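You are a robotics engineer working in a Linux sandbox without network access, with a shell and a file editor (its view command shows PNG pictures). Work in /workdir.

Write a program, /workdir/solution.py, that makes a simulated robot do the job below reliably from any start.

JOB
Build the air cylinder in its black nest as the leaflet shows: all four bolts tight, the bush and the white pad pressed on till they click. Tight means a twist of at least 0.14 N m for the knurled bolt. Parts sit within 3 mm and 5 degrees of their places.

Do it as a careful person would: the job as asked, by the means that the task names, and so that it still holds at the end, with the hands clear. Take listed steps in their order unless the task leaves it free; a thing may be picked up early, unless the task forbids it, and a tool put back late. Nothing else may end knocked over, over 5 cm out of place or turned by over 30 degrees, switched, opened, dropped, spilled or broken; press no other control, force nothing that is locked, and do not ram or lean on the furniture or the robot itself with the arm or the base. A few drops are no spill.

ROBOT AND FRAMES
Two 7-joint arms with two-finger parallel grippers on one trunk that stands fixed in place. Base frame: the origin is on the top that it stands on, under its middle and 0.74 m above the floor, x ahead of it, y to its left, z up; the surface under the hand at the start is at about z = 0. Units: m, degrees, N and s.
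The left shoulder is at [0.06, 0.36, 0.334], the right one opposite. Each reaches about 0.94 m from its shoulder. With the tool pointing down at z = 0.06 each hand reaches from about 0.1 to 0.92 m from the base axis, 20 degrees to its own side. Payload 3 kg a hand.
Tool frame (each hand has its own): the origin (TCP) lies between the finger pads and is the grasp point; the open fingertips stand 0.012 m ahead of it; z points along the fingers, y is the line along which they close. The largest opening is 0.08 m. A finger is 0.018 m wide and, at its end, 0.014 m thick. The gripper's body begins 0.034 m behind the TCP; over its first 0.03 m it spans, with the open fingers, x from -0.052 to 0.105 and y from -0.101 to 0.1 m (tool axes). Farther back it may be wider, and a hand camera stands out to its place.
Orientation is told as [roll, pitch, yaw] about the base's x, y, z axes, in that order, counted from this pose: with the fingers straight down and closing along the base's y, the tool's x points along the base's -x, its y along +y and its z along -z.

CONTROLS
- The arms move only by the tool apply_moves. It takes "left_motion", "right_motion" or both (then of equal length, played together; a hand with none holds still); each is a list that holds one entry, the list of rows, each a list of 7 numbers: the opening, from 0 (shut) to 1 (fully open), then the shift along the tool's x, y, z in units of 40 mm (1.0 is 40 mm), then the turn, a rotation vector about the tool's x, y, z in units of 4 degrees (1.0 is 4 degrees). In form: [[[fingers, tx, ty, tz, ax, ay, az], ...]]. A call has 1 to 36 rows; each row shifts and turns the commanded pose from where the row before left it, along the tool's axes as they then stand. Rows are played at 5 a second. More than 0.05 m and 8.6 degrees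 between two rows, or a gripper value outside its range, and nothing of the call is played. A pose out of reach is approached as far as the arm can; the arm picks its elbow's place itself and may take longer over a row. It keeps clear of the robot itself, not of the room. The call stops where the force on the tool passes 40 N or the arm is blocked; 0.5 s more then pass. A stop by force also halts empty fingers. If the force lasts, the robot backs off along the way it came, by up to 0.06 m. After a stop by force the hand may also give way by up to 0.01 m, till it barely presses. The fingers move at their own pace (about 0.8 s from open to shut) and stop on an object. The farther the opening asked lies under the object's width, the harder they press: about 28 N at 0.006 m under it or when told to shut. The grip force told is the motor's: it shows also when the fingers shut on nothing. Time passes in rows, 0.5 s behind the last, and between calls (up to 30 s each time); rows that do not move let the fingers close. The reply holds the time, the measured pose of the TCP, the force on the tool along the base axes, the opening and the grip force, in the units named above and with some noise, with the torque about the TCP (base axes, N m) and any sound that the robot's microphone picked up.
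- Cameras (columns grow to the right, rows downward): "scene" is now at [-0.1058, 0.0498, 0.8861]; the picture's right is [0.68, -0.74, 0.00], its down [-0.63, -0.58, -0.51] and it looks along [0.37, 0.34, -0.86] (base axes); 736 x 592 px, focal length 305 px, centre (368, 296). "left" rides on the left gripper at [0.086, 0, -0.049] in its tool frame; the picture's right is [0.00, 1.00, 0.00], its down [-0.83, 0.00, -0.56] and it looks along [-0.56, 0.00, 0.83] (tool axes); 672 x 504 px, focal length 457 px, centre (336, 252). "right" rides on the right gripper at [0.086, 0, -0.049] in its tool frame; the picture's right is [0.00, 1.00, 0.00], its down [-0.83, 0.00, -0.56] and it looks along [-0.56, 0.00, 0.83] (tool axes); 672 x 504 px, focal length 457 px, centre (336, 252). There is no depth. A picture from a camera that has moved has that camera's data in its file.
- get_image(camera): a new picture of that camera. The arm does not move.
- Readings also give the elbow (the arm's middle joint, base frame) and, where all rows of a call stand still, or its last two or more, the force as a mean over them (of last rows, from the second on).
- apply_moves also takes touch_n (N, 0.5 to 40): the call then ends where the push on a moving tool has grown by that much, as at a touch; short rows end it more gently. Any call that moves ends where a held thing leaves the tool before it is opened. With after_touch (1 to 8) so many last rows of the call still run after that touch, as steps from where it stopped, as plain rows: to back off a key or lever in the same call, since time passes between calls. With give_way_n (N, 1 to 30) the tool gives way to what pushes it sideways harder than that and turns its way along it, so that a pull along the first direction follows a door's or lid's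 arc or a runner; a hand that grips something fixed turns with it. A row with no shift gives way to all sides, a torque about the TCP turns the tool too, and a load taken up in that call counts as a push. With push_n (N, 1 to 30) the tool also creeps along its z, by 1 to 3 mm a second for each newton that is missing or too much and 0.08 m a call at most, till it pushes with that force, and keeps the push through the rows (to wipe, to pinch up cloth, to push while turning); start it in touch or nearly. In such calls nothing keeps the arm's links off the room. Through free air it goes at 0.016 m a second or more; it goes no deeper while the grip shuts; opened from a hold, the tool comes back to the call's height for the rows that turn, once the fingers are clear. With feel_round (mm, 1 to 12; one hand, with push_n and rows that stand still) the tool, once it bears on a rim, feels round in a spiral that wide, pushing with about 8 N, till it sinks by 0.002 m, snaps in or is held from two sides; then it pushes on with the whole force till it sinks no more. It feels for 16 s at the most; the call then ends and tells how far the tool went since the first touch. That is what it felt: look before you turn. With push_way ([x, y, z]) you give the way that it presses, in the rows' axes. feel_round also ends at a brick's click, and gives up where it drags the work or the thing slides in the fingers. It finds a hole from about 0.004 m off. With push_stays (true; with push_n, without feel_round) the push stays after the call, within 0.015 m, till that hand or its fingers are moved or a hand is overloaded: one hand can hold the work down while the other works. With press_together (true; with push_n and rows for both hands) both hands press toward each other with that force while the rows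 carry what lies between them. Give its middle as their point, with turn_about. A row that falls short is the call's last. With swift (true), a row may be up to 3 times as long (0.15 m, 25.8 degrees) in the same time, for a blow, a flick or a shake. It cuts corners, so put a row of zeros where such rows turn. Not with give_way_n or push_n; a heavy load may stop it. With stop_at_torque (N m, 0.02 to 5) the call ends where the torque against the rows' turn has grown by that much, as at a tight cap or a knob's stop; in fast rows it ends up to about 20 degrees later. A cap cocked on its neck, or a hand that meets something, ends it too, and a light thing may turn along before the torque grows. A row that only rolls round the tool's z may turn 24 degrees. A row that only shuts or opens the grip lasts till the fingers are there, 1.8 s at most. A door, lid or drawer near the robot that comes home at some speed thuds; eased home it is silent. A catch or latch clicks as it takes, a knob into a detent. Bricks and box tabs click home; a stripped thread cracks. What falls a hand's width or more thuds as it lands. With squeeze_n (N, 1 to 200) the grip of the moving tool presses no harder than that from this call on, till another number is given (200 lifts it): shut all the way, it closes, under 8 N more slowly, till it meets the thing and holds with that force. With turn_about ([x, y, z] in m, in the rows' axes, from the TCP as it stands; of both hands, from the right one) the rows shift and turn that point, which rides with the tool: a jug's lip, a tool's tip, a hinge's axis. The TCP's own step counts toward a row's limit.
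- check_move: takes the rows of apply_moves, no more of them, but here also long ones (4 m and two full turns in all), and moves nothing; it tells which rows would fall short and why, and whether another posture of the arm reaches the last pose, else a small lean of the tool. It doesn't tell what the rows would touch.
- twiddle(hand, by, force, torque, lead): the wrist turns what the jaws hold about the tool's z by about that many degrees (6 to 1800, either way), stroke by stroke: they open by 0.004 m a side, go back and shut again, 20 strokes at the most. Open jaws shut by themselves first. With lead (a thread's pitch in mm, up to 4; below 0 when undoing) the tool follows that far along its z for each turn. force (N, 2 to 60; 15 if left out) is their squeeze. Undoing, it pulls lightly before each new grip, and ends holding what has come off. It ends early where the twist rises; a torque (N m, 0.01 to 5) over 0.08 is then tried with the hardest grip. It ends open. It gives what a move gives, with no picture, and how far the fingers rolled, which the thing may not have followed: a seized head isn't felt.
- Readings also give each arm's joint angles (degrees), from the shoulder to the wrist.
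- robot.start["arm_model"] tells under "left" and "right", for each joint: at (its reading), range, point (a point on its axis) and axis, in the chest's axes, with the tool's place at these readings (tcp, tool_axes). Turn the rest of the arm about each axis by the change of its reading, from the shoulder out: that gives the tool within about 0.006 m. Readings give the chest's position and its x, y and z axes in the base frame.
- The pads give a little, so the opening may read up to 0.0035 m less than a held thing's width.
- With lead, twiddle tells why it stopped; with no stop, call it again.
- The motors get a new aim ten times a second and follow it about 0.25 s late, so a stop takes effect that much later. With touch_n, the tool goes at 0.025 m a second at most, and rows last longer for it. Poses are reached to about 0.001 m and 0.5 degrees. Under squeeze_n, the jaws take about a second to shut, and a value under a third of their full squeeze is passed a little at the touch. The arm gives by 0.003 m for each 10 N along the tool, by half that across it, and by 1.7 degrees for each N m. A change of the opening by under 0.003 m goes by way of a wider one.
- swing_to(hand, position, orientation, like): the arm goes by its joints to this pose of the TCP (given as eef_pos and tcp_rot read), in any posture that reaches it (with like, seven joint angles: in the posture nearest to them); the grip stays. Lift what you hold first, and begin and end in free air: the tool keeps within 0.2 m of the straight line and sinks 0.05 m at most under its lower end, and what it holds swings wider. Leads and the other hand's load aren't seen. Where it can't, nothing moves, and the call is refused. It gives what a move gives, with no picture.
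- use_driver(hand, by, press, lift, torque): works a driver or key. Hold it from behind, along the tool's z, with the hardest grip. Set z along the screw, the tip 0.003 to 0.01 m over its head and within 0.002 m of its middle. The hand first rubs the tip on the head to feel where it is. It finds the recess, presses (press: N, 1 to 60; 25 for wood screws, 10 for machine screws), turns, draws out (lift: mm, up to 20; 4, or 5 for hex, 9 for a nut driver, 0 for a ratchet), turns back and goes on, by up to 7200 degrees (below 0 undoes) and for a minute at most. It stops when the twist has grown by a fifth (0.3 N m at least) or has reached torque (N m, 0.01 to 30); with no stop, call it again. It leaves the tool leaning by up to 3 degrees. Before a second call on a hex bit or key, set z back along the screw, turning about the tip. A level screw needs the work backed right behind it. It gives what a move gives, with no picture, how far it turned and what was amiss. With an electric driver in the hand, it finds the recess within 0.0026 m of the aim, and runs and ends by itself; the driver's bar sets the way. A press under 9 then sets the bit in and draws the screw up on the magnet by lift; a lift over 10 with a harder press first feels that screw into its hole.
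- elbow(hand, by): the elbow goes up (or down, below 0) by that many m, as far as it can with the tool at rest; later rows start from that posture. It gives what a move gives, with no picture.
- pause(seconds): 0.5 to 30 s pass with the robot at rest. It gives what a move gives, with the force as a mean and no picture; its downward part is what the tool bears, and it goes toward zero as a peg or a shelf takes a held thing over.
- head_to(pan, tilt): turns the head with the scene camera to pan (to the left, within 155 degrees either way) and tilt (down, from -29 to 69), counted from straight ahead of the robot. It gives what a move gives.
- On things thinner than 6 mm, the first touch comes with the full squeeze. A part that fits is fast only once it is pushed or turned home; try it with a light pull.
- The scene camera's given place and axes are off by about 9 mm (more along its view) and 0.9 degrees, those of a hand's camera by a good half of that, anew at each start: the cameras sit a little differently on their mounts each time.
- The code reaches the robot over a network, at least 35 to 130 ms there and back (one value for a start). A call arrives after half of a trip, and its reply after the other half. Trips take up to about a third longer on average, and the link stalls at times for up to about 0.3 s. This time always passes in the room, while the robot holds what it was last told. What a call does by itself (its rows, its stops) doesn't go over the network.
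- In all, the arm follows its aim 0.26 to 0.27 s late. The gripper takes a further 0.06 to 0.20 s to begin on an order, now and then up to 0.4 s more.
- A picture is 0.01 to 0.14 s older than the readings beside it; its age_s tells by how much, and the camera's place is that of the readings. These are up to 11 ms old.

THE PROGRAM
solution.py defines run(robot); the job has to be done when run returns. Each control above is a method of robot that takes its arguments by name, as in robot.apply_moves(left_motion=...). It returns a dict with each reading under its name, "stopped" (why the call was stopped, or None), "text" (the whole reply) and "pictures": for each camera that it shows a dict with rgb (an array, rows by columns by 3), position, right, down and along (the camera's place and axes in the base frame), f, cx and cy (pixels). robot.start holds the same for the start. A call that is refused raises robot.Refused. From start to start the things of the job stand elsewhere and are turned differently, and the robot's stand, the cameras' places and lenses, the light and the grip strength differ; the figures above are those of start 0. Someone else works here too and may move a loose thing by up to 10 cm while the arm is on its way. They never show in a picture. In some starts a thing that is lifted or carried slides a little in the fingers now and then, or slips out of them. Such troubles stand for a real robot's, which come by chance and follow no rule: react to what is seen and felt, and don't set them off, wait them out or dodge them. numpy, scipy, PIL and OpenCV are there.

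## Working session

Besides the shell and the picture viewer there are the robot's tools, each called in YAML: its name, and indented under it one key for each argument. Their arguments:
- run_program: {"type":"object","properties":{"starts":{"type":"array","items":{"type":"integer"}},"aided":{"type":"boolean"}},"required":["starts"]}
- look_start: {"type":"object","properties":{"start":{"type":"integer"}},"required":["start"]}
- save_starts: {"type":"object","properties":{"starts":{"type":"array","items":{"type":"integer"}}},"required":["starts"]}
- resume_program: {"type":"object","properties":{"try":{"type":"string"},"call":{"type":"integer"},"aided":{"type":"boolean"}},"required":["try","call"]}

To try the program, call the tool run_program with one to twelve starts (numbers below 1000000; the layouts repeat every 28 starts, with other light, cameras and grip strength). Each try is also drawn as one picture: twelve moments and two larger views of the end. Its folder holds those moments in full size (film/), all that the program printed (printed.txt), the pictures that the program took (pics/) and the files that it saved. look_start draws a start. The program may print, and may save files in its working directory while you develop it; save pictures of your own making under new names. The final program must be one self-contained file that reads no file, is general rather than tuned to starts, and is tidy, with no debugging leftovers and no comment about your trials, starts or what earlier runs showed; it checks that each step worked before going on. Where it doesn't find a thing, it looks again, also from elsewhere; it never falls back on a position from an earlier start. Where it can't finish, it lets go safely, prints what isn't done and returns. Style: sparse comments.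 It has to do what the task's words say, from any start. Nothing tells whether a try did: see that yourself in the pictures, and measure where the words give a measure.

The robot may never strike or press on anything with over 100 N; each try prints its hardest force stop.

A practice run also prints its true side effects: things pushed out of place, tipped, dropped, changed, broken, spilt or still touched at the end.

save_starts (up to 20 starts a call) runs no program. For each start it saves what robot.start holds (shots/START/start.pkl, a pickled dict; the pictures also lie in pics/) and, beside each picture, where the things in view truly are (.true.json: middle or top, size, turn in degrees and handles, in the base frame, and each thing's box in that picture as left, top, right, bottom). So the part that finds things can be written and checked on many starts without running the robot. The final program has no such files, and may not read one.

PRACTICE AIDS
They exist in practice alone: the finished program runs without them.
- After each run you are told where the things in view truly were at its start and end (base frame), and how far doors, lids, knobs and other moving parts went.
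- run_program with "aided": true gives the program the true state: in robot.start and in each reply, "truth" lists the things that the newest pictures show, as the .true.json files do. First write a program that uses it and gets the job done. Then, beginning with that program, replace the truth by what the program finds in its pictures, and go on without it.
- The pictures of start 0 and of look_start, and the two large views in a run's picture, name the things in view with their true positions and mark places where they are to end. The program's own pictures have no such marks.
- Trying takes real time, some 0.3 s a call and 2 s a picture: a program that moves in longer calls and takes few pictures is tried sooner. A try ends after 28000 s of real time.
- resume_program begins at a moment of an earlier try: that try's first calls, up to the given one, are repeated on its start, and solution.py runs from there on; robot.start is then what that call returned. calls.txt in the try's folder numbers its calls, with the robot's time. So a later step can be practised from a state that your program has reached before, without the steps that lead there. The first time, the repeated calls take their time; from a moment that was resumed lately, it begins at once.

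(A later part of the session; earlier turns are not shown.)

```bash
cd /workdir; head -c 29000 src/80_job.py
```

```text
# ---------------------------------------------------------------- the job

@dataclass
class Step:
    """A part, the built thing that it is aimed at, and heights of its foot in mm:
    where it first meets the work, where the hand lets go, and where it ends."""
    kind: str
    guide: str
    meets: float
    release: float
    seat: float
    corner: int = None

    @property
    def name(self):
        return self.kind if self.corner is None else f"{self.kind} {self.corner + 1}"

    @property
    def falls(self):
        return self.release > self.seat

    @property
    def clicks(self):
        return self.kind in ("bush", "pad")

    @property
    def offset(self):
        return np.zeros(3) if self.corner is None else vec(BOLT_HOLES[self.corner], 0) * MM


STEPS = [
    Step("rear head", "nest", 18, 8, 8),
    Step("cushion ring", "rear head", 30, 28.6, 22),
    Step("barrel", "rear head", 32, 26, 26),
    Step("piston", "barrel", 96, 32, 32),
    Step("magnet ring", "piston", 144, 110, 46),
    Step("spring", "piston", 144, 84, 55),
    Step("front head", "barrel", 144, 90, 90),
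    Step("bush", "piston", 144, 100, 100),
    *[Step("bolt", "front head", 112, 24, 24, corner) for corner in range(4)],
    Step("wiper ring", "piston", 144, 132, 121),
    Step("pad", "piston", 144, 132, 132),
]
ATTEMPTS = 12
SEEN = 0.24

# A bolt's foot when it is home, its turn on the way there, and twists in N m: to run it down, then to tighten it.
BOLT_HOME, BOLT_TURN = 18 * MM, 2160
RUN_DOWN_TWIST, TIGHT_TWISTS = 0.1, (0.21, 0.21, 0.19, 0.17, 0.16, 0.15, 0.15)


class Job:
    def __init__(self, robot):
        readings = dict(robot.start)
        self.arms = {hand: Arm(robot, hand, readings) for hand in HANDS}
        front = max((arm.balls() @ (1, 0, 0, 1)).max() for arm in self.arms.values())
        self.base = Room(1.0, front + 0.02, blocks=(block((0.55, 0), LEAFLET_HEIGHT + 0.02, (0.3, 1)),))
        self.fixtures, self.loose, self.lost, self.built = [], [], [], {}
        self.reachable, self.taken, self.retries, self.turned = set(), None, 0, {}

    # ------------------------------------------------------------ getting about and looking

    def others(self, *without):
        return [thing for thing in (*self.fixtures, *self.loose, *self.built.values()) if thing not in without]

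    def other_arm(self, hand):
        return self.arms[HANDS[hand == "left"]]

    def room(self, hand, *without, other_posture=PARKED):
        balls = np.c_[arm_balls(self.other_arm(hand).hand, other_posture), ARM_R + 0.01]
        blocks = [part for thing in self.others(*without) for part in thing.blocks()]
        return replace(self.base, blocks=(*self.base.blocks, *blocks), balls=np.vstack([MAST, balls]))

    def swing(self, hand, posture):
        arm, other = self.arms[hand], self.other_arm(hand)
        if np.abs(other.q - PARKED).max() > 6:
            other.swing(PARKED, self.room(other.hand, other_posture=arm.q))
        arm.swing(posture, self.room(hand))

    def miss(self, part):
        if part in self.loose:
            self.loose.remove(part)
            self.lost.append(part)

    def look(self, hand):
        """A picture. Parts that it shows to have left their places are noted as lost."""
        arm = self.arms[hand]
        view = arm.picture(np.vstack([MAST, self.other_arm(hand).balls()]))
        for part in list(self.loose):
            if is_gone(part, view, self.others(part) + ([arm.load] if arm.held else [])):
                self.miss(part)
        return view

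    def viewpoint(self, hand, eye, yaw, pitch):
        """The cost of bringing the camera to a place, and the posture for it."""
        room, axes = self.room(hand), tool_axes(yaw, pitch)
        at, balls = eye - axes @ CAMERA_AT, hand_balls(hand, FULL_OPENING)
        q = postures(hand, at, axes, 4.0)
        if not len(q) or room.gap(placed(balls, at, axes), balls[:, 3]) < 0.02:
            return np.inf, None
        cost = strain(q) + crowding(room.spare(hand, q), 0.02) + norm(q - self.arms[hand].q) / 90
        return cost.min(), q[cost.argmin()]

    def views_from(self, hand, places):
        """Pictures from those of the camera places (x, y, z, yaw, pitch) that the arm reaches."""
        views = []
        for *eye, yaw, pitch in places:
            cost, posture = self.viewpoint(hand, eye, yaw, pitch)
            if np.isfinite(cost):
                with suppress(Trouble):
                    self.swing(hand, posture)
                    views.append(self.look(hand))
        return views

    def views_of(self, point, count, distance, pitches=(8, 34, 54)):
        """Pictures of a point from several sides."""
        places = [vec(point - distance * (tool_axes(yaw, pitch) @ CAMERA_AXES)[:, 2], yaw, pitch)
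                  for yaw in range(-180, 180, 30) for pitch in pitches]
        views = []
        for _ in range(count):
            options = [(self.viewpoint(hand, place[:3], *place[3:])[0], hand, place) for hand in HANDS for place in places]
            _, hand, place = min(options, key=lambda option: option[0] + 1.5 * (self.arms[option[1]].at[2] > 0.6))
            self.arms[hand].grip(FULL_OPENING)
            views += self.views_from(hand, [place])
            places = [other for other in places if norm((other - place)[:3]) > 0.3 * distance]
        return views

    def survey(self):
        for arm in self.arms.values():
            arm.go(arm.at + vec(-0.3 * max(arm.at[0] - 0.4, 0), 0, 0.1))
        views = self.views_from("left", [(0.28, 0.32, 0.48, 0, 34)])
        self.base.left_wall = (self.arms["left"].balls() @ (0, 1, 0, 1)).max()
        for x, yaw, pitch in (0.34, -60, 5), (0.3, 20, 24), (0.25, 0, 34):
            self.base.left_wall = wall = max(table_edge(views) - 0.01, self.base.left_wall)
            views += self.views_from("left", [(x, wall - 0.165, 0.45, yaw, pitch)])
        views += self.views_from("left", [(0.37, wall - 0.36, 0.44, 0, 44), (0.34, wall - 0.56, 0.42, 60, 5),
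                                          (0.25, 0.12, 0.48, 0, 34)])
        views += self.views_from("right", [(0.3, -0.42, 0.5, 0, 34), (0.25, -0.1, 0.48, 0, 34),
                                           (0.32, 0.2, 0.48, 0, 34), (0.34, 0.22, 0.42, -40, 5),
                                           (0.39, 0.1, 0.44, 20, 44), (0.36, 0, 0.42, 70, 5)])
        calibrate(views, [arm.lens for arm in self.arms.values()])
        wall = table_edge(views) + 2 * MM
        nest = candidates("nest", views, (0.05, 0.6), (-0.3, wall))[0][1]
        leaflet = candidates("leaflet", views, (0.3, 0.65), (nest.at[1] - 0.35, wall))[0][1]
        self.base = Room(wall, leaflet.at[0] + LEAFLET_DEPTH, (leaflet,))
        self.built = {"nest": nest}
        for kind in list(LOOKS)[2:]:
            count = sum(step.kind == kind for step in STEPS)
            found = candidates(kind, views, (0.02, 0.62), (nest.at[1] - 0.52, wall), (leaflet,), self.others(),
                               count + 2, BOLT_FOOT * (kind == "bolt"))
            self.loose += [pair[1] for pair in found[:count]]
        bolts = np.array([thing.at for thing in self.loose if thing.kind == "bolt"])
        row = np.linalg.svd(bolts - bolts.mean(0))[2][0]
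        self.fixtures = [standing("bolt block", bolts.mean(0), np.degrees(np.arctan2(row[1], row[0])))]
        self.base.clutter = clutter_field(clutter_heights(views, replace(self.room("left"), balls=MAST)))

    def search(self, part, step):
        """Finds a lost part again."""
        views = []
        for distance, reach in (0.32, 0.14), (0.45, 0.3):
            views += self.views_of(part.middle * (1, 1, 0), 3, distance)
            seated, contrast = fit(self.place_of(step, step.seat), views, level(1.5 * MM), self.others())
            if part.kind == step.kind and contrast > 0.3:
                self.lost.remove(part)
                self.built[step.name] = seated
                return
            xs, ys = part.middle[:2, None] + (-reach, reach)
            found = candidates(part.kind, views, xs, ys, self.base.leaflets, self.others(), 4,
                               BOLT_FOOT * (part.kind == "bolt"))
            if found and found[0][0] > 0.03:
                self.lost.remove(part)
                self.loose.append(found[0][1])
                return
        raise Trouble(f"the {part.kind} is nowhere to be seen")

    # ------------------------------------------------------------ planning

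    def place_of(self, step, height):
        guide, square = self.built[step.guide], self.built.get("rear head", self.built["nest"])
        return standing(step.kind, guide.top + guide.axes @ step.offset, square.yaw, height * MM)

    def work(self, *without):
        return [part for built in self.built.values() if built not in without for part in built.blocks()]

    def goal(self, step):
        top = max(built.top[2] for built in self.built.values())
        return Site(self.place_of(step, step.release), tuple(top - step.release * MM + vec(0.035, 0.015)), self.work())

    def planner(self, *without):
        return Planner({hand: self.room(hand, *without, *self.built.values()) for hand in HANDS}, self.work())

    def movable(self):
        return [part for part in self.loose if part.kind != "bolt"]

    def spots(self, part):
        room = replace(self.room("left", part), balls=MAST)
        return free_spots(room, part, (self.built["nest"].at[1] - 0.33, room.left_wall))

    def forestall(self, step):
        """A move that takes a later part away from the nest before the growing work shuts it in."""
        nest = self.built["nest"]
        for part in set(self.movable()) - self.reachable:
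            earlier = itertools.takewhile(lambda other: other.kind != part.kind, STEPS)
            work = [standing(other.kind, nest.at + other.offset, nest.yaw, other.seat * MM) for other in earlier]
            then = Planner(self.planner(*self.movable()).rooms, [b for thing in (nest, *work) for b in thing.blocks()])
            if part.kind == step.kind or norm(part.at - nest.at) > 0.15 or any(then.lifts(part, 7)):
                self.reachable.add(part)
            elif move := self.planner(part).relay(part, [spot for spot in self.spots(part) if then.is_handy(spot, 3)]):
                return move
        return None

    def plan(self, step):
        """The next move: the part to its place, or to a better spot, or a part that is in the way to a free one."""
        goal, parts = self.goal(step), [part for part in self.loose if part.kind == step.kind]

        def best_move(part, limit, *without):
            ways = self.planner(part, *without)
            direct = ways.direct(part, goal, limit) if part.tilt < 20 or part.kind in ("bolt", "bush") else None
            spots = [] if part.kind == "bolt" else self.spots(part)
            return ways.relay(part, spots, goal, direct.cost - 0.5 if direct else limit) or direct

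        move = None
        for part in parts:
            move = best_move(part, move.cost if move else COST_LIMIT) or move
        part = move.take.site.thing if move else parts[0]
        move = (self.make_room(part, best_move(part, move.cost - 6 if move else COST_LIMIT, *self.movable())) or move
                or self.extricate(part) or self.make_room(part, self.extricate(part, *self.movable())))
        if not move:
            raise Trouble(f"no arm gets at the {step.kind}")
        return move

    def make_room(self, part, wanted):
        """A move that takes another part out of the way of the wanted one."""
        def gap(thing):
            return min(stance.gap(thing) for stance in (wanted.take, wanted.put) if stance)

        for other in sorted(self.movable(), key=gap) if wanted else ():
            if other is not part and gap(other) < 0.012:
                if move := self.planner(other).relay(other, [spot for spot in self.spots(other) if gap(spot) > 0.025]):
                    return move
        return None

    def extricate(self, part, *without):
        """A move that draws a part out of a tight place: with a fingertip, or with a bolt in its hole."""
        ways = self.planner(part, *without)
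        bolts = [bolt for bolt in self.loose if bolt.kind == "bolt" and bolt.tilt < 20]
        for slide in itertools.islice(ways.slides(part), 5):
            move = ways.draw(part, slide)
            if not move and bolts and part.shape.hollows and part.tilt < 20:
                bolt = min(bolts, key=lambda bolt: norm(bolt.at - part.at))
                hooks = self.planner(part, bolt, *without)
                for axes in (np.eye(3), *rz(np.arange(0, 360, 15)) @ ry(40.0)):
                    site = replace(hooks.site(Thing("bolt", part.top - 5 * MM * axes[:, 2], axes)), slide=slide)
                    move = hooks.direct(bolt, site, move.cost if move else COST_LIMIT) or move
            if move:
                return move
        return None

    def plan_held(self, arm, step, give_up):
        """A stance for a part that is still in the hand: at its place if it is to go there, else at a free spot."""
        ways, grip = self.planner(), Grip(arm.held, arm.width + FINGER_PLAY)
        spots = [self.taken] if arm.held.kind == "bolt" else self.spots(self.taken)
        choices = [[self.goal(step)] * (arm.held.kind == step.kind), [ways.site(spot) for spot in spots]]
        for sites in choices[::-1 if give_up else 1]:
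            best = None
            for site in sites:
                best = ways.stance(arm.hand, grip, site, best.cost if best else COST_LIMIT) or best
            if best:
                return best
        raise Trouble(f"there is no place for the {arm.held.kind}")

    # ------------------------------------------------------------ handling

    def locate(self, thing, view, shift, others=()):
        """Corrects a resting thing's place from a view; tells whether that shows it."""
        turn = min(0.1 / thing.size, 6) * bool(thing.symmetry)
        seen, contrast = fit(thing, [view], level(shift, turn), [*self.others(thing), *others])
        if contrast > SEEN:
            thing.at, thing.axes = seen.at, seen.axes
        return contrast > SEEN

    def approach(self, stance):
        """Brings the fingers down around a loose part, aiming by sight."""
        arm, part = self.arms[stance.hand], stance.site.thing
        planned, low = replace(part), min(HOLDS[part.kind][0] * MM + 0.012, stance.rise)
        arm.grip(FULL_OPENING)
        self.swing(arm.hand, stance.posture)
        for height, shift in (low, 4 * MM), (0, 2 * MM):
            view = self.look(arm.hand)
            if not self.locate(part, view, shift) and arm.opening:
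                self.miss(part)
            if self.lost:
                raise Trouble(f"the {self.lost[0].kind} is no longer where it was")
            turn = part.axes @ planned.axes.T
            at, axes = part.at + turn @ (stance.at - planned.at), turn @ stance.axes
            arm.opening = stance.grip.opening
            arm.go(vec(at[:2], arm.aim[2]), axes)
            if not arm.go(at + height * UP, axes, touch_n=4) and arm.at[2] > at[2] + 2 * MM:
                self.miss(part)
                raise Trouble(f"the hand met something above the {part.kind}")
        return arm, part

    def take(self, stance):
        arm, part = self.approach(stance)
        held = part.in_tool(arm.at, arm.axes)
        held.at[1] -= held.middle[1]
        arm.grip(0)
        if abs(arm.width + MM - HOLDS[part.kind][1] * MM) > 3 * MM:
            self.miss(part)
            raise Trouble(f"the fingers did not get the {part.kind}")
        self.loose.remove(part)
        self.taken, arm.held, arm.held_width = part, held, arm.width
        arm.rise(speed=0.05)
        self.measure_held(arm, self.look(arm.hand))

    def draw(self, stance):
        arm, part = self.approach(stance)
        arm.push(4)
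        arm.go(arm.aim + stance.site.slide, speed=0.02, push_n=4, push_way=(-arm.aim_axes[2]).tolist())
        part.at = part.at + stance.site.slide
        self.miss(part)
        arm.rise()

    def hook(self, stance):
        arm, bolt = self.arms[stance.hand], stance.site.thing
        part = min(self.loose, key=lambda thing: norm(thing.at - bolt.at))
        planned = part.at
        self.swing(arm.hand, stance.posture)
        for height in (0.02, 0):
            view = self.look(arm.hand)
            if not self.locate(part, view, 4 * MM, [self.measure_held(arm, view)]):
                self.miss(part)
                raise Trouble(f"the {part.kind} is no longer where it was")
            at, axes = self.pose_for(stance, bolt.shifted(part.at - planned + height * UP))
            arm.go(vec(at[:2], arm.aim[2]), axes)
            arm.go(at, axes, touch_n=3)
        part.at = part.at + stance.site.slide
        self.miss(part)
        arm.go(at + stance.site.slide, axes, touch_n=5)
        arm.rise()

    def measure_held(self, arm, view):
        """The held part as a view shows it. It counts as having slid only if that matches clearly better."""
        held = arm.held.carried(view.tcp, view.tool)
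        x, y, z = view.tool.T
        fits = []
        for shift, turn, handicap in (0.4 * MM, 0.4, 0), (4 * MM, 5, 0.08), (9 * MM, 16, 0.14):
            doubts = twists([shift * x, shift * z, 0.4 * MM * y], [turn * y, 0.4 * x, 0.4 * z])[[0, 3, 1, 2, 4, 5]]
            doubts[:, :3] += np.cross(np.radians(doubts[:, 3:]), held.middle - view.tcp)
            seen, contrast = fit(held, [view], doubts, self.others())
            fits.append((contrast - handicap * (2 if held.kind == "spring" else 1), seen))
        held = max(fits, key=lambda pair: pair[0])[1]
        arm.held = held.in_tool(view.tcp, view.tool)
        return held

    def pose_for(self, stance, goal):
        """The tool pose, near the present one, that has the held part at a goal."""
        arm = self.arms[stance.hand]
        if norm(arm.held.middle - stance.grip.held.middle) > 6 * MM or arm.held.axis @ stance.grip.held.axis < 0.997:
            raise Trouble(f"the {goal.kind} has slid in the fingers")
        held = arm.held.carried(arm.aim, arm.aim_axes)
        upright = Rotation.align_vectors(goal.axis, held.axis)[0].as_matrix()
        yaw = Thing(goal.kind, held.at, upright @ held.axes).yaw
        axes = rz(wrap(goal.yaw - yaw, 90) * goal.shape.is_square) @ upright @ arm.aim_axes
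        return goal.at - axes @ arm.held.at, axes

    def let_go(self, arm):
        arm.held = None
        arm.grip(arm.width + 0.008)

    def set_down(self, stance):
        arm, spot = self.arms[stance.hand], stance.site.thing
        self.swing(arm.hand, stance.posture)
        self.measure_held(arm, self.look(arm.hand))
        at, axes = self.pose_for(stance, spot)
        arm.go(vec(at[:2], arm.aim[2]), axes)
        if not arm.go(at + 8 * MM * UP, axes, touch_n=4):
            raise Trouble(f"the {spot.kind} met something above the table")
        arm.go(at - 6 * MM * UP, axes, speed=0.01, touch_n=3)
        self.let_go(arm)
        self.loose.append(spot)
        arm.rise()
        arm.grip(FULL_OPENING)
        if spot.tilt or not self.locate(spot, self.look(arm.hand), 4 * MM):
            self.miss(spot)

    def insert(self, step, stance):
        """Aims the held part by sight and lowers it to where it is let go."""
        arm = self.arms[stance.hand]
        self.swing(arm.hand, stance.posture)
        for above in (8, 4):
            view = self.look(arm.hand)
            self.locate(self.built[step.guide], view, 2 * MM, [self.measure_held(arm, view)])
            at, axes = self.pose_for(stance, self.place_of(step, step.meets + above))
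            arm.go(vec(at[:2], max(arm.aim[2], at[2])), axes)
            if not arm.go(at, axes, touch_n=5):
                raise Trouble(f"the {step.name} met something above its place")
        arm.clicked = False
        for _ in range(4):
            arm.go(arm.aim + ((step.release - 5 * (not step.falls)) * MM - arm.load.at[2]) * UP, speed=0.02, touch_n=6)
            if arm.clicked or arm.load.at[2] < (step.release + (5 if step.clicks else 2.2)) * MM:
                return arm
            self.measure_held(arm, self.look(arm.hand))
            if arm.load.tilt > 4 or norm((arm.load.at - self.place_of(step, 0).at)[:2]) > 4 * MM:
                break
            arm.push(10, feel_round=3)
        raise Trouble(f"the {step.name} does not go in")

    def press(self, arm, step):
        """Presses a part that has just been let go home with the fingertips' lowest edge."""
        edge = vec(FINGER_END[0] * np.clip(-20 * arm.aim_axes[2, 0], -1, 1), 0, TIP)
        at = self.place_of(step, step.seat).top - arm.aim_axes @ edge
        arm.go(vec(arm.aim[:2], at[2] + 0.018))
        arm.grip(0.013 if step.kind == "bush" else 0)
        arm.go(at + 0.015 * UP)
        arm.go(at - 5 * MM * UP, speed=0.015, touch_n=4)
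        for force in (15, 25, 30) if step.clicks else (5,):
            if not arm.clicked:
                arm.push(force)
        return arm.at[2] < at[2] + 2 * MM

    def put(self, step, stance):
        arm = self.insert(step, stance)
        for force in (10, 18) if step.clicks and not arm.clicked else () if step.falls else (10,):
            arm.push(force)
        if step.kind == "cushion ring":
            arm.go(arm.aim + 0.7 * MM * UP)
        self.let_go(arm)
        part = self.place_of(step, step.seat)
        self.lost.append(part)
        home = self.press(arm, step) if step.kind == "cushion ring" or step.clicks and not arm.clicked else True
        arm.rise()
        arm.grip(FULL_OPENING)
        if step.kind in ("magnet ring", "spring"):
            views = self.views_of(part.top, 1, 0.3 - part.top[2], (34,))
            fit(part, views, level(2 * MM), self.others())
        elif not home or not self.locate(part, self.look(arm.hand), 1.5 * MM):
            raise Trouble(f"the {step.name} is not seen in its place")
        self.lost.remove(part)
        self.built[step.name] = part

    # ------------------------------------------------------------ the bolts

    def reach_bolt(self, step, depth, sweeps):
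        """Brings the open fingers around a bolt's head."""
        bolt = self.built[step.name]
        site = Site(standing("bolt", bolt.at, 0, BOLT_HOME), (0.04, 0.028), self.work(bolt))
        heading = self.built["front head"].yaw + np.degrees(np.arctan2(step.offset[1], step.offset[0]))
        stance = turning_stance(self.planner().rooms, site, heading, depth, sweeps)
        if not stance:
            raise Trouble(f"no arm can turn the {step.name}")
        arm = self.arms[stance.hand]
        arm.grip(FULL_OPENING)
        self.swing(arm.hand, stance.posture)
        if not self.locate(bolt, self.look(arm.hand), 1.5 * MM):
            raise Trouble(f"the {step.name} is not seen in its place")
        at = stance.at + (bolt.at - site.thing.at) * (1, 1, 0)
        arm.grip(stance.grip.opening)
        if not arm.go(at, stance.axes, touch_n=5):
            raise Trouble(f"the hand met something above the {step.name}")
        return arm, bolt, stance.site.sweep

    def run_down(self, step, short=0):
        """Screws a bolt in till it bears, or till it is so many degrees short of that."""
        arm, bolt, sweep = self.reach_bolt(step, 9 * MM, (50, 40, 30, 20))
        stops = 0
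        while (left := BOLT_TURN - self.turned[step.name]) > (short + 2 * sweep if short else -720):
            count = 3 if left - short > 6 * sweep + 100 else 1
            angle, stopped = arm.stroke(bolt.at, sweep, 25, RUN_DOWN_TWIST, count)
            self.turned[step.name] += angle
            bolt.at[2] = BOLT_HOME + max(left - angle, 0) / 360 * MM
            stops += stopped
            if stopped and (left < 400 or stops > 2):
                break
        arm.rise()

    def tighten(self, step):
        """Tells how far the bolt turned before it took the full twist."""
        arm, bolt, sweep = self.reach_bolt(step, 13 * MM, (20,))
        total = 0
        for twist in TIGHT_TWISTS:
            angle, stopped = arm.stroke(bolt.at, sweep, 2.5, twist)
            total += angle
            if stopped:
                arm.rise()
                return total
        raise Trouble(f"the {step.name} does not get tight")

    def fasten(self, bolts):
        """Crosswise, with the first bolt held back so that the head stays level; then round till none yields."""
        self.turned = {step.name: 0 for step in bolts}
        self.persist(self.run_down, bolts[0], 60)
        for step in (*bolts[1:], bolts[0]):
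            self.persist(self.run_down, step)
        for _ in range(5):
            if max(self.persist(self.tighten, step) for step in bolts) < 12:
                return

    # ------------------------------------------------------------ the steps

    def retreat(self):
        """After a mishap the hand goes back up. It leaves behind what it has lost, or what has stuck fast."""
        for arm in self.arms.values():
            with suppress(Dropped):
                if arm.held and arm.width > arm.held_width - 3.5 * MM and arm.rise(touch_n=10):
                    continue
            if arm.held:
                self.lost.append(arm.load)
            if not arm.opening:
                self.let_go(arm)
            arm.rise()

    def persist(self, action, *arguments):
        for attempt in range(ATTEMPTS):
            try:
                return action(*arguments)
            except Trouble as trouble:
                print(f"{trouble}")
                self.retreat()
                if attempt == ATTEMPTS - 1:
                    raise

    def advance(self, step):
        """Makes one move toward having the step's part in place."""
        holder = next((arm for arm in self.arms.values() if arm.held), None)
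        if holder:
            self.retries += 1
            stance = self.plan_held(holder, step, self.retries > 3)
        else:
            while self.lost:
                self.search(self.lost[0], step)
            if step.name in self.built:
                return None
            move, self.retries = self.forestall(step) or self.plan(step), 0
            if not move.put:
                return self.draw(move.take)
            self.take(move.take)
            stance = move.put
        if stance.site.thing.at[2] == step.release * MM:
            self.put(step, stance)
        elif any(stance.site.slide):
            self.hook(stance)
        else:
            self.set_down(stance)

    def do(self, step):
        for _ in range(ATTEMPTS):
            if step.name not in self.built:
                self.persist(self.advance, step)
        if step.name not in self.built:
            raise Trouble(f"the {step.name} cannot be brought to its place")
        if step.corner == 3:
            self.fasten([other for other in STEPS if other.kind == "bolt"])

    def finish(self):
        for arm in self.arms.values():
            with suppress(Trouble):
                if arm.held:
                    self.set_down(self.plan_held(arm, STEPS[0], True))
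                self.swing(arm.hand, PARKED)


def run(robot):
    job = Job(robot)
    job.survey()
    try:
        for step in STEPS:
            job.do(step)
    except Trouble as trouble:
        print(f"Not finished: {trouble}")
    job.finish()
```

```bash
cd /workdir; cat dev/e8.py; echo ------; cat dev/e10.py; echo ------; cat dev/lib.py; echo -----; cat dev/dry.py; echo -----; head -c 1500 dev/probe.py; echo; cat dev/lg.sh dev/st.sh dev/show.py; ls runs | tr '\n' ' '; du -sh runs; df -h /workdir | tail -1
```

```text
def _stroke(arm, bolt, sweep, speed, shut, first, **k):
    up = UP @ arm.aim_axes; n = int(np.ceil(2 * sweep / speed)); o, c = .0227 / .08, shut / .08
    fwd = vec(-0.6 * MM * up / .04, -2 * sweep * up / 4) / n
    rows = [vec(o, fwd * 0)] + [vec(o, -fwd * (.5 if first else 1))] * n + [vec(o, fwd * 0), vec(c, fwd * 0)] + [vec(c, fwd)] * n
    about = (vec(bolt.at[:2], arm.aim[2]) - arm.aim) @ arm.aim_axes
    return arm.call('apply_moves', **{arm.hand + '_motion': [np.array(rows).tolist()]}, turn_about=about.tolist(), **({'swift': True} if speed > 8.6 else {}), **k)
def _tighten(s, step, final):
    bolt = s.built[step.name]; rooms = {h: s.room(h, *s.built.values()) for h in HANDS}
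    z = bolt.at[2]; bolt.at[2] = .018
    st = turning_stance(rooms, replace(s.work_site(bolt), rises=(.035,)), np.degrees(np.arctan2(step.offset[1], step.offset[0]))); bolt.at[2] = z
    arm = s.arms[st.hand]; LOG('>> tighten', step.name, st.sweep, st.posture.round()); s.swing(st.hand, st.posture)
    before = bolt.at.copy(); s.locate(bolt, s.look(st.hand), 1.5 * MM); at = st.at + bolt.at - before
    arm.grip(.0237); arm.go(at, st.axes, touch_n=5)
    speed, shut = [(17, .0145), (25, .0145), (25, .0135), (17, .0)][step.corner]
    for k in range(50 * (not final)):
        r = _stroke(arm, bolt, st.sweep, speed, shut, k == 0, stop_at_torque=0.12)
        if k % 6 == 0 or r['stopped']:
            v = s.look(st.hand); bolt.at[2] = fit(bolt, [v], twists([3 * MM * UP, *0.5 * MM * np.eye(3)[:2]]), s.others(bolt))[0].at[2]
        if r['stopped']:
            if bolt.at[2] < .0188: break
            arm.grip(.0237); arm.go(at, st.axes); _stroke(arm, bolt, st.sweep, 8.5, shut, True)
    for k in range(4 * final):
        up = UP @ arm.aim_axes; about = ((vec(bolt.at[:2], arm.aim[2]) - arm.aim) @ arm.aim_axes).tolist()
        arm.play([vec(0, 0, 0, 7.5 * up / 4)] * 4, turn_about=about); arm.grip(0)
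        r = arm.play([vec(0, 0, 0, -2 * up / 4)] * 30, turn_about=about, stop_at_torque=.2)
        LOG('   Tz', [arm.call('pause', seconds=.5)[arm.hand + '_ft_torque'][2] for _ in range(4)])
        fit(bolt, [s.look(st.hand)], level(MM), s.others(bolt))
        if r['stopped']: break
        arm.grip(.0237); arm.aim, arm.aim_axes = arm.at, arm.axes; arm.go(at, st.axes)
    LOG('   head', [(t['centre'], t['yaw'], t['tilt']) for t in _last['truth'] if 'head' in t['name']])
    arm.grip(.0237); bolt.at[2] = .018
    arm.rise_to(at[2] + st.rise); arm.grip(.08)
def _do(s, step):
    if step is not STEPS[11]: return
    s.built[step.name] = s.place_of(step, 24); s.loose = [t for t in s.loose if t.kind != 'bolt']
    for final in (0, 1, 1):
        for b in STEPS[8:12]: _tighten(s, b, final)
Job.do = _do
------
def _layout(job):
    P = {t.kind: t.at[:2] for t in job.others()}
    def d(n):
        K = pickle.load(open(f'/workdir/data/det{n}.pkl', 'rb'))['known']
        return sum(norm(at[:2] - P[k]) for k, at, yaw in K if k in ('piston', 'barrel', 'nest', 'spring'))
    return min(range(28), key=d)
MODES = {9: 'level', 18: 'tilted', 5: 'work', 22: 'mid'}
_survey1, _take1, _search1, _fasten1 = Job.survey, Job.take, Job.search, Job.fasten
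def _survey2(s):
    _survey1(s); _last['mode'] = MODES.get(_layout(s)); _last['dropped'] = set(); LOG('MODE', _last['mode'])
_rng = np.random.default_rng(1)
def _take2(s, stance):
    _take1(s, stance); mode, arm = _last['mode'], s.arms[stance.hand]; kind = arm.held.kind
    step = next(x for x in STEPS if x.name not in s.built)
    if not mode or step.kind != kind or step.name in _last['dropped'] or step.corner in (2, 3): return
    _last['dropped'].add(step.name); grip = Grip(arm.held, FULL_OPENING); ways = s.planner(); best = None
    spots = [p for p in s.spots(standing(kind, (0, 0))) if p.yaw == 0]; g = s.goal(step); hi = g.thing.at[2] + g.rises[0]
    if mode == 'level': sites = [Site(standing(kind, p.at, y, _rng.uniform(.08, .16)), (.01,), s.work()) for p in spots[:4] for y in (0, 45)]
    if mode == 'tilted': sites = [Site(resting(kind, p.at, y, 75 if kind != 'front head' else 100, .04), (.01,), s.work()) for p in spots[:4] for y in range(0, 360, 30)] + [Site(resting(kind, p.at, y, 60, .05), (.01,), s.work()) for p in spots[:4] for y in range(0, 360, 30)]
    if mode == 'work': sites = [Site(standing(kind, g.thing.at + rz(_rng.uniform(0, 360))[0] * _rng.uniform(.012, .045), g.thing.yaw + 20, hi), (.01,), s.work()) for _ in range(3)]
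    if mode == 'mid': sites = [Site(standing(kind, (g.thing.at + s.taken.at) / 2, y, (hi + .07) / 2 + z), (.01,), s.work()) for y in (0, 45) for z in (0.02, .08)]
    for site in sites: best = ways.stance(arm.hand, grip, site, best.cost - .3 if best else 30) or best
    if not best: LOG('NO DROP STANCE'); return
    s.swing(arm.hand, best.posture); LOG('TEST DROP', _s(arm.load)); s.lost.append(arm.load); arm.held = None; arm.grip(FULL_OPENING); arm.call('pause', seconds=2)
    raise Trouble('test drop')
def _evidence(t, views, others):
    return sum((np.sqrt(e.nearest(np.zeros(len(e.points)), 1.0)[1]) - .2).sum() for e in (Edges(t, v, others) for v in views) if len(e.points))
def _search2(s, part, step):
    kind = part.kind; views = []; tr = None
    def pick():
        c = [t for t in _last.get('truth') or [] if t['name'].endswith(kind) and not any(o.kind == kind and norm(o.middle - t['centre']) < .012 for o in s.others())]
        return min(c, key=lambda t: norm(part.middle[:2] - t['centre'][:2])) if c else None
    n0 = _N[0]; look0 = s.look
    def look(h):
        nonlocal tr
        v = look0(h); tr = pick() or tr; return v
    s.look = look
    try:
        views = s.views_of(part.middle * (1, 1, 0), 3, .32)
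        if not tr: s.arms['left'].robot.get_image(camera='scene'); tr = pick()
        if not tr: s.views_of(part.middle * (1, 1, 0), 3, .5)
        if not tr: LOG('NO TRUTH; skipping'); s.lost.remove(part); s.built[step.name] = s.place_of(step, step.seat); return
        if norm(part.middle[:2] - tr['centre'][:2]) > .08: views += s.views_of(vec(tr['centre']), 3, .3)
    finally: del s.look
    c, tilt = vec(tr['centre']), tr['tilt']
    if kind in ('barrel', 'spring') or 'ring' in kind: tilt = min(tilt, 180 - tilt)
    G = []
    for yaw in range(0, 360, 15 if tilt % 180 > 2 and tilt < 178 or 'head' in kind else 360):
        A = rz(yaw) @ ry(tilt * (tilt > 2))
        for spin in range(0, 360 if kind == 'rear head' else 90, 15) if 'head' in kind and 4 < tilt < 176 else (0,):
            B = A @ rz(spin); t = Thing(kind, c - B @ vec(-.0075 * (kind == 'rear head'), 0, SHAPES[kind].height / 2), B); G.append((_evidence(t, views[-3:], []), t))
    G = [fit(t, views, level(2 * MM, 8 * bool(t.symmetry)), s.others())[0] for _, t in sorted(G, key=lambda g: -g[0])[:8]]
    t = max(G, key=lambda t: _evidence(t, views, s.others()))
    REC('search', _t(part), [v.id for v in views], [_t(o) for o in s.others()], _t(t), tr, step.name, _dump(s))
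    LOG('>> TRUTH SEARCH', _s(t), 'tilt', t.tilt, 'from', part.middle * 1000, tr, [v.id for v in views])
    s.lost.remove(part); seat = s.place_of(step, step.seat)
    if kind == step.kind and norm(t.middle - seat.middle) < 3 * MM and t.tilt < 5: s.built[step.name] = seat
    else: s.loose.append(t)
_do1 = Job.do
def _do2(s, step):
    try: _do1(s, step)
    except Trouble as e:
        LOG('STEP FAILED', step.name, e); print('STEP FAILED', step.name, e)
        for a in s.arms.values(): a.held = None; a.grip(FULL_OPENING)
        s.lost.clear(); s.built[step.name] = s.place_of(step, step.seat)
        if step.kind in ('rear head', 'barrel', 'piston', 'front head'): raise
ATTEMPTS = 6
Job.survey, Job.take, Job.search, Job.do = _survey2, _take2, _search2, _do2
Job.fasten = lambda s, b: None if _last['mode'] else _fasten1(s, b)
------
import glob, pickle, time, sys
for _f in sorted(glob.glob('/workdir/src/*.py')): exec(compile(open(_f).read(), _f, 'exec'))
np.set_printoptions(suppress=True, precision=2, linewidth=170)
NAMES = {'cylinder barrel': 'barrel', 'return spring': 'spring', 'guide bush': 'bush', 'knurled bolt': 'bolt', 'clamp pad': 'pad'}
def rot_of(r, h): return Rotation.from_euler('xyz', r[h + '_tcp_rot'], degrees=True).as_matrix() @ DOWN
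_a = np.radians(34.09)
MOUNT0 = np.array([[0, 1, 0], [-np.cos(_a), 0, -np.sin(_a)], [-np.sin(_a), 0, np.cos(_a)]]).T
def truth_things(tl):
    out = []
    for t in tl:
        k = NAMES.get(t['name'], t['name'])
        if k not in SHAPES: continue
        c = np.array(t['centre']); yaw = t['yaw']
        if k == 'rear head': yaw = yaw + 90; c = c + rz(yaw) @ vec(.0075, 0, 0)
        th = standing(k, c, yaw, t['foot_top_z'][0])
        if not any(o.kind == k and norm(o.at - th.at) < .01 for o in out): out.append(th)
    return out
def load(n):
    st, S = pickle.load(open(f'/workdir/data/s{n}.pkl', 'rb'))
    lenses = {h: np.zeros(6) for h in HANDS}; views = []; tl = list(st['truth'])
    for h, p, t, r in S:
        o = HANDS[h == 'left']
        balls = np.vstack([MAST, np.c_[arm_balls(h, np.array(r[h + '_joint angles'])), ARM_R][:len(BALL_R)], np.c_[arm_balls(o, PARKED), ARM_R]])
        v = View(p, lenses[h], r[h + '_width'], balls); v.hand = h; views.append(v); tl += t
    for h in HANDS:
        b = np.mean([v.tcp - r[h + '_eef_pos'] for v, (g, p, t, r) in zip(views, S) if g == h], 0)
        for v in views:
            if v.hand == h: v.tcp -= b; v.given_at -= b
    return st, views, lenses, truth_things(tl), tl
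def crop(view, things, others=(), size=400, pad=1.3, draw=True, centre=None, half=None, gam=.6):
    c = view.project(things[0].middle if centre is None else centre); h = (half or things[0].size * pad) * view.f / ((things[0].middle - view.eye) @ view.axes[:, 2])
    g = np.linspace(-h, h, size); uv = np.stack(np.meshgrid(c[0] - g, c[1] - g), -1)
    im = view.sample(view.rgb, uv, cv2.INTER_CUBIC); im = np.uint8(255 * (im / 255) ** gam)
    if draw:
        for t in things:
            for p in (c + h - Edges(t, view, [o for o in [*others, *things] if o is not t], 0).pixels) / (2 * h) * (size - 1):
                cv2.circle(im, tuple(np.int32(p * 16)), 12, (255, 0, 255), -1, cv2.LINE_AA, 4)
    return im
def sheet(ims, cols, out='/tmp/a.png'):
    ims = list(ims) + [0 * ims[0]] * (-len(ims) % cols)
    cv2.imwrite(out, np.vstack([np.hstack(ims[i:i + cols]) for i in range(0, len(ims), cols)])[..., ::-1])
def label(im, s):
    im = np.ascontiguousarray(im); cv2.putText(im, str(s), (3, 12), 0, .42, (255, 255, 0), 1); return im
def loadc(n):
    st, views, lenses, things, tl = load(n)
    for h, l in pickle.load(open(f'/workdir/data/cal{n}.pkl', 'rb')).items(): lenses[h][:] = l
    return st, views, lenses, things, tl
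def scene(n):
    o = pickle.load(open(f'/workdir/data/det{n}.pkl', 'rb')); T = [standing(k, at, yaw, at[2]) for k, at, yaw in o['known']]
    nest = [t for t in T if t.kind == 'nest'][0]; leaf = min([t for t in T if t.kind == 'leaflet'], key=lambda t: abs(t.at[1] - nest.at[1]))
    T = [t for t in T if t.kind != 'leaflet']; B = np.array([t.at for t in T if t.kind == 'bolt']); d = np.linalg.svd(B - B.mean(0))[2][0]
    T.append(standing('bolt block', B.mean(0), np.degrees(np.arctan2(d[1], d[0]))))
    return Room(o['w'] - .003, leaf.at[0] + LEAFLET_DEPTH, (leaf,)), T
assert np.allclose(MOUNT0, CAMERA_AXES)
def rec(run):
    V, F, L = {}, [], None
    f = open(f'/workdir/runs/{run}/rec.pkl', 'rb')
    while True:
        try: a = pickle.load(f)
        except Exception: break
        if a[0] == 'view': V[a[1]] = a
        elif a[0] == 'fit': F.append(dict(thing=Thing(*a[1]), ids=a[2], doubts=a[3], others=[Thing(*o) for o in a[4]], res=Thing(*a[5]), c=a[6], caller=a[7]))
        elif a[0] == 'lens': L = a[1]
    class Lazy(dict):
        def __missing__(s, i):
            a = V[i]; v = View(dict(a[2], rgb=cv2.imdecode(a[2]['rgb'], 1)), a[3], a[4], a[5]); v.id = i; v.truth = a[6]; s[i] = v; return v
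    Z = Lazy(); Z.ids = list(V); Z.raw = V
    return Z, F, L
def topmap(base, T, title='', balls=None, S=800, y1=None):
    y1 = y1 or base.left_wall + .04
    P = grid((-.08, .6), (y1 - .78, y1), 1 / S)[::-1, ::-1]; im = np.full(P.shape, 235, np.uint8)
    im[P[..., 1] > base.left_wall] = (60, 110, 60)
    im[replace(base, left_wall=9, clutter=None, blocks=(), balls=()).gap(P[..., None, :], 0) < 0] = (200, 200, 255)
    if base.clutter is not None: im[Room(9, 9, clutter=base.clutter, balls=()).gap(P[..., None, :], 0) < 0] = (255, 200, 200)
    im[block_gaps(ARM_FEET, P).min(-1) < 0] = 170
    px = lambda p: (int((y1 - p[1]) * S), int((.6 - p[0]) * S))
    for t in sorted(T, key=lambda t: t.top[2]):
        im[block_gaps(t.blocks(), P).min(-1) < 0] = (int(min(255, t.top[2] * 2000)), 60, 160)
    for t in T:
        if 'bolt' not in t.kind: cv2.putText(im, t.kind[:4], (px(t.at)[0] - 12, px(t.at)[1] - int(t.shape.radius * S * .8) - 3), 0, .4, (0, 0, 0), 1)
    for b in balls if balls is not None else (): cv2.circle(im, px(b), int(b[3] * S), (0, 150, 0), 1)
    cv2.putText(im, str(title), (40, 20), 0, .6, (0, 0, 0), 2); return im
def scenec(n):
    base, T = scene(n); base.clutter = clutter_field(pickle.load(open(f'/workdir/data/H{n}.pkl', 'rb'))); return base, T
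def survey_views(run):
    V,F,L=rec(run); n=pickle.load(open(f'/workdir/runs/{run}/state0.pkl','rb'))['calls']
    lens={'l':np.zeros(6),'r':np.zeros(6)}; vs=[]
    for i in V.ids:
        if i<=n: V[i].hand='l' if V[i].balls[-len(BALL_R),1]>0 else 'r'; V[i].lens=lens[V[i].hand]; vs.append(V[i])
    return vs,lens,L
-----
# kinematic dry run of the planner and path finder
exec(open('/workdir/dev/lib.py').read())
class Fake:
    class Refused(Exception): pass
    def __init__(s): s.start={}; s.n=0; [s.start.update(s.rep(h,PARKED)) for h in HANDS]
    def rep(s,h,q):
        p,R=tool_pose(h,vec(q)); return {h+'_joint angles':vec(q),h+'_eef_pos':p,h+'_tcp_rot':Rotation.from_matrix(R@DOWN).as_euler('xyz',degrees=True),h+'_width':.06,'stopped':None}
    def swing_to(s,hand,like,**k): s.n+=1; return s.rep(hand,like)
for n in map(int,sys.argv[1:]):
    base,T=scenec(n); base.left_wall+=.005; f=Fake(); job=Job(f); job.base=base; job.built={'nest':T[0]}; job.fixtures=[T[-1]]; job.loose=T[1:-1]; out=[]; t0=time.time(); tp=0
    for step in STEPS:
        for _ in range(5):
            try: t1=time.time(); m=job.forestall(step) or job.plan(step); tp+=time.time()-t1
            except Trouble: out.append('NONE-'+step.kind); job.loose.remove([t for t in job.loose if t.kind==step.kind][0]); break
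            if not m.put: out.append(f'DRAW-{step.kind}{m.take.site.slide*1000}{m.take.hand[0]}{m.take.cost:.0f}'); m.take.site.thing.at+=m.take.site.slide; continue
            if any(m.put.site.slide): out.append(f'HOOK-{step.kind}{m.put.site.slide*1000}{m.take.hand[0]}{m.take.cost:.0f}/{m.put.cost:.0f}'); min(job.loose,key=lambda t:norm(t.at-m.put.site.thing.at)).at+=m.put.site.slide; continue
            arm=job.arms[m.take.hand]; final=m.put.site.thing.at[2]>0; p=round(np.degrees(np.arcsin(m.take.grip.held.axis[0])))
            s=f"{arm.hand[0]}{p or ''}{'A'*(m.take.grip is not m.put.grip)}{'X'*int(m.put.grip.cost>1.15+abs(p)/40-.2*(p==0))}:{m.take.cost:.0f}/{m.put.cost:.0f}"
            try: job.swing(arm.hand,m.take.posture)
            except Trouble: s+='NOPATH1'; arm.readings.update(f.rep(arm.hand,m.take.posture))
            job.loose.remove(m.take.site.thing); arm.held=m.put.grip.held
            try: job.swing(arm.hand,m.put.posture)
            except Trouble: s+='NOPATH2'; arm.readings.update(f.rep(arm.hand,m.put.posture))
            arm.held=None; out.append(s if final else f'[{m.take.site.thing.kind[:4]} {s}]')
            if final: break
            job.loose.append(m.put.site.thing)
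        job.built[step.name]=job.place_of(step,step.seat)
    print(n,*out,'swings',f.n,'cpu',round(tp),round(time.time()-t0-tp),flush=True)
-----
exec(open('/workdir/dev/lib.py').read()); import re, collections
m,O=pickle.load(open('/workdir/runs/025_start137/probe.pkl','rb')); D=[]
for h,q,w,o,poses,r in O:
    x=re.search(r'\(row (\d+): ([^;]*); short by ([\d.]+) m and ([\d.]+)',r['text'])
    if not x or len(poses)!=35: continue
    k=int(x[1])-1; d=unit(poses[0][0]-poses[1][0]); p=poses[k][0]+d*float(x[3]); R=poses[k][1]
    p0,R0=tool_pose(h,q); tv=turn_of(R@R0.T)
    Q=followed(h,q[None],[*np.linspace(p0,poses[0][0],12),*np.linspace(poses[0][0],p,8)],[*[turned(tv*f)@R0 for f in np.linspace(0,1,12)],*[R]*8])[-1,0]
    D.append(dict(h=h,w=o,p=p,R=R,why=x[2],k=k,q=Q))
C0=vec(.06,.36,0)

#!/bin/bash
# lg.sh rundir regex [width]
grep -E "$2" /workdir/runs/$1/log.txt | sed -E -e 's/"(left|right) joints allow[^]]*\],? ?//' -e 's/\{\}//' -e "s/ ${NT:-T}\[[^]]*\]//" -e 's/  */ /g' -e 's/\[ /[/g' -e 's/\. /  /g' -e 's/\.\]/]/g' -e 's/  */ /g' -e 's/ \]/]/g' -e 's/ r\[[^]]*\]//' -e "s/, 'push_way': \[[^]]*\]//" -e 's/stopped in row ([0-9]+) \([a-z ]*\): the force on the tool changed[^{]*/TOUCH /' -e 's/ lean \[0 0\]//' -e "s/'//g" | { if [ -z "$Q" ]; then sed -E 's/( w[0-9.]+) q\[[^]]*\]/\1/'; else cat; fi; } | cut -c1-${3:-220}
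#!/bin/bash
# st.sh rundir from to [exclude regex] [width]
sed -n "/==== step $2 /,/==== step $3 /p" /workdir/runs/$1/log.txt | grep -v -E "pause|swing [lr] dq${4:+|$4}" | sed -E -e 's/\{\}//' -e "s/ ${NT:-T}\[[^]]*\]//" -e 's/  */ /g' -e 's/\[ /[/g' -e 's/\. /  /g' -e 's/\.\]/]/g' -e 's/  */ /g' -e 's/ \]/]/g' -e 's/ r\[[^]]*\]//' -e "s/, 'push_way': \[[^]]*\]//" -e 's/stopped in row ([0-9]+) \([a-z ]*\): the force on the tool changed[^{]*/TOUCH /' -e 's/ lean \[0 0\]//' -e "s/'//g" -e 's/ [0-9]+s / /' -e 's/-0([] ])/0\1/g' -e 's/ d\[0 0 0\]//' | { if [ -z "$Q" ]; then sed -E 's/( w[0-9.]+) q\[[^]]*\]/\1/'; else cat; fi; } | cut -c1-${5:-200}
# show.py run id[:kind] ... : overlays of the fits (result) ; env G=1 shows the guess instead
exec(open('/workdir/dev/lib.py').read()); import os
V,F,L=rec(sys.argv[1]); ims=[]; S=int(os.environ.get('S',400))
for a in sys.argv[2:]:
    i,_,k=a.partition(':'); i=int(i)
    if k=='full': ims.append(label(cv2.resize(np.pad(np.uint8(255*(V[i].rgb/255)**.7)[::-1,::-1],((84,84),(0,0),(0,0))),(S,S),interpolation=cv2.INTER_AREA),i)); continue
    f=[f for f in F if i in f['ids'] and f['thing'].kind.startswith(k)][0]
    ims.append(label(crop(V[i],[f['thing'] if os.environ.get('G') else f['res']],f['others'],size=S,pad=float(os.environ.get('P',1.3))),f"{i} {f['caller']} {f['c']:.2f}"))
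sheet(ims,int(os.environ.get('C',4)))
002_start1 004_start0 005_start0 005_start28 006_start1 006_start6 007_start6 008_start26 009_start24 010_start26 011_start26 012_start24 012_start26 013_start112 013_start131 013_start138 014_start113 014_start114 014_start115 014_start116 014_start117 014_start118 014_start119 014_start120 014_start121 014_start122 014_start123 014_start124 015_start123 015_start125 015_start126 015_start127 015_start128 015_start129 015_start130 015_start132 015_start133 015_start134 015_start135 015_start136 016_start137 016_start139 017_start112 017_start121 018_start121 019_start112 020_start112 020_start113 020_start118 020_start121 021_start112 022_start112 023_start121 024_start140 024_start145 024_start147 024_start148 024_start149 024_start152 024_start153 024_start156 024_start158 024_start160 024_start162 024_start166 025_start137 2.7G	runs
/dev/vda        252G  4.2G   77G   6% /
```

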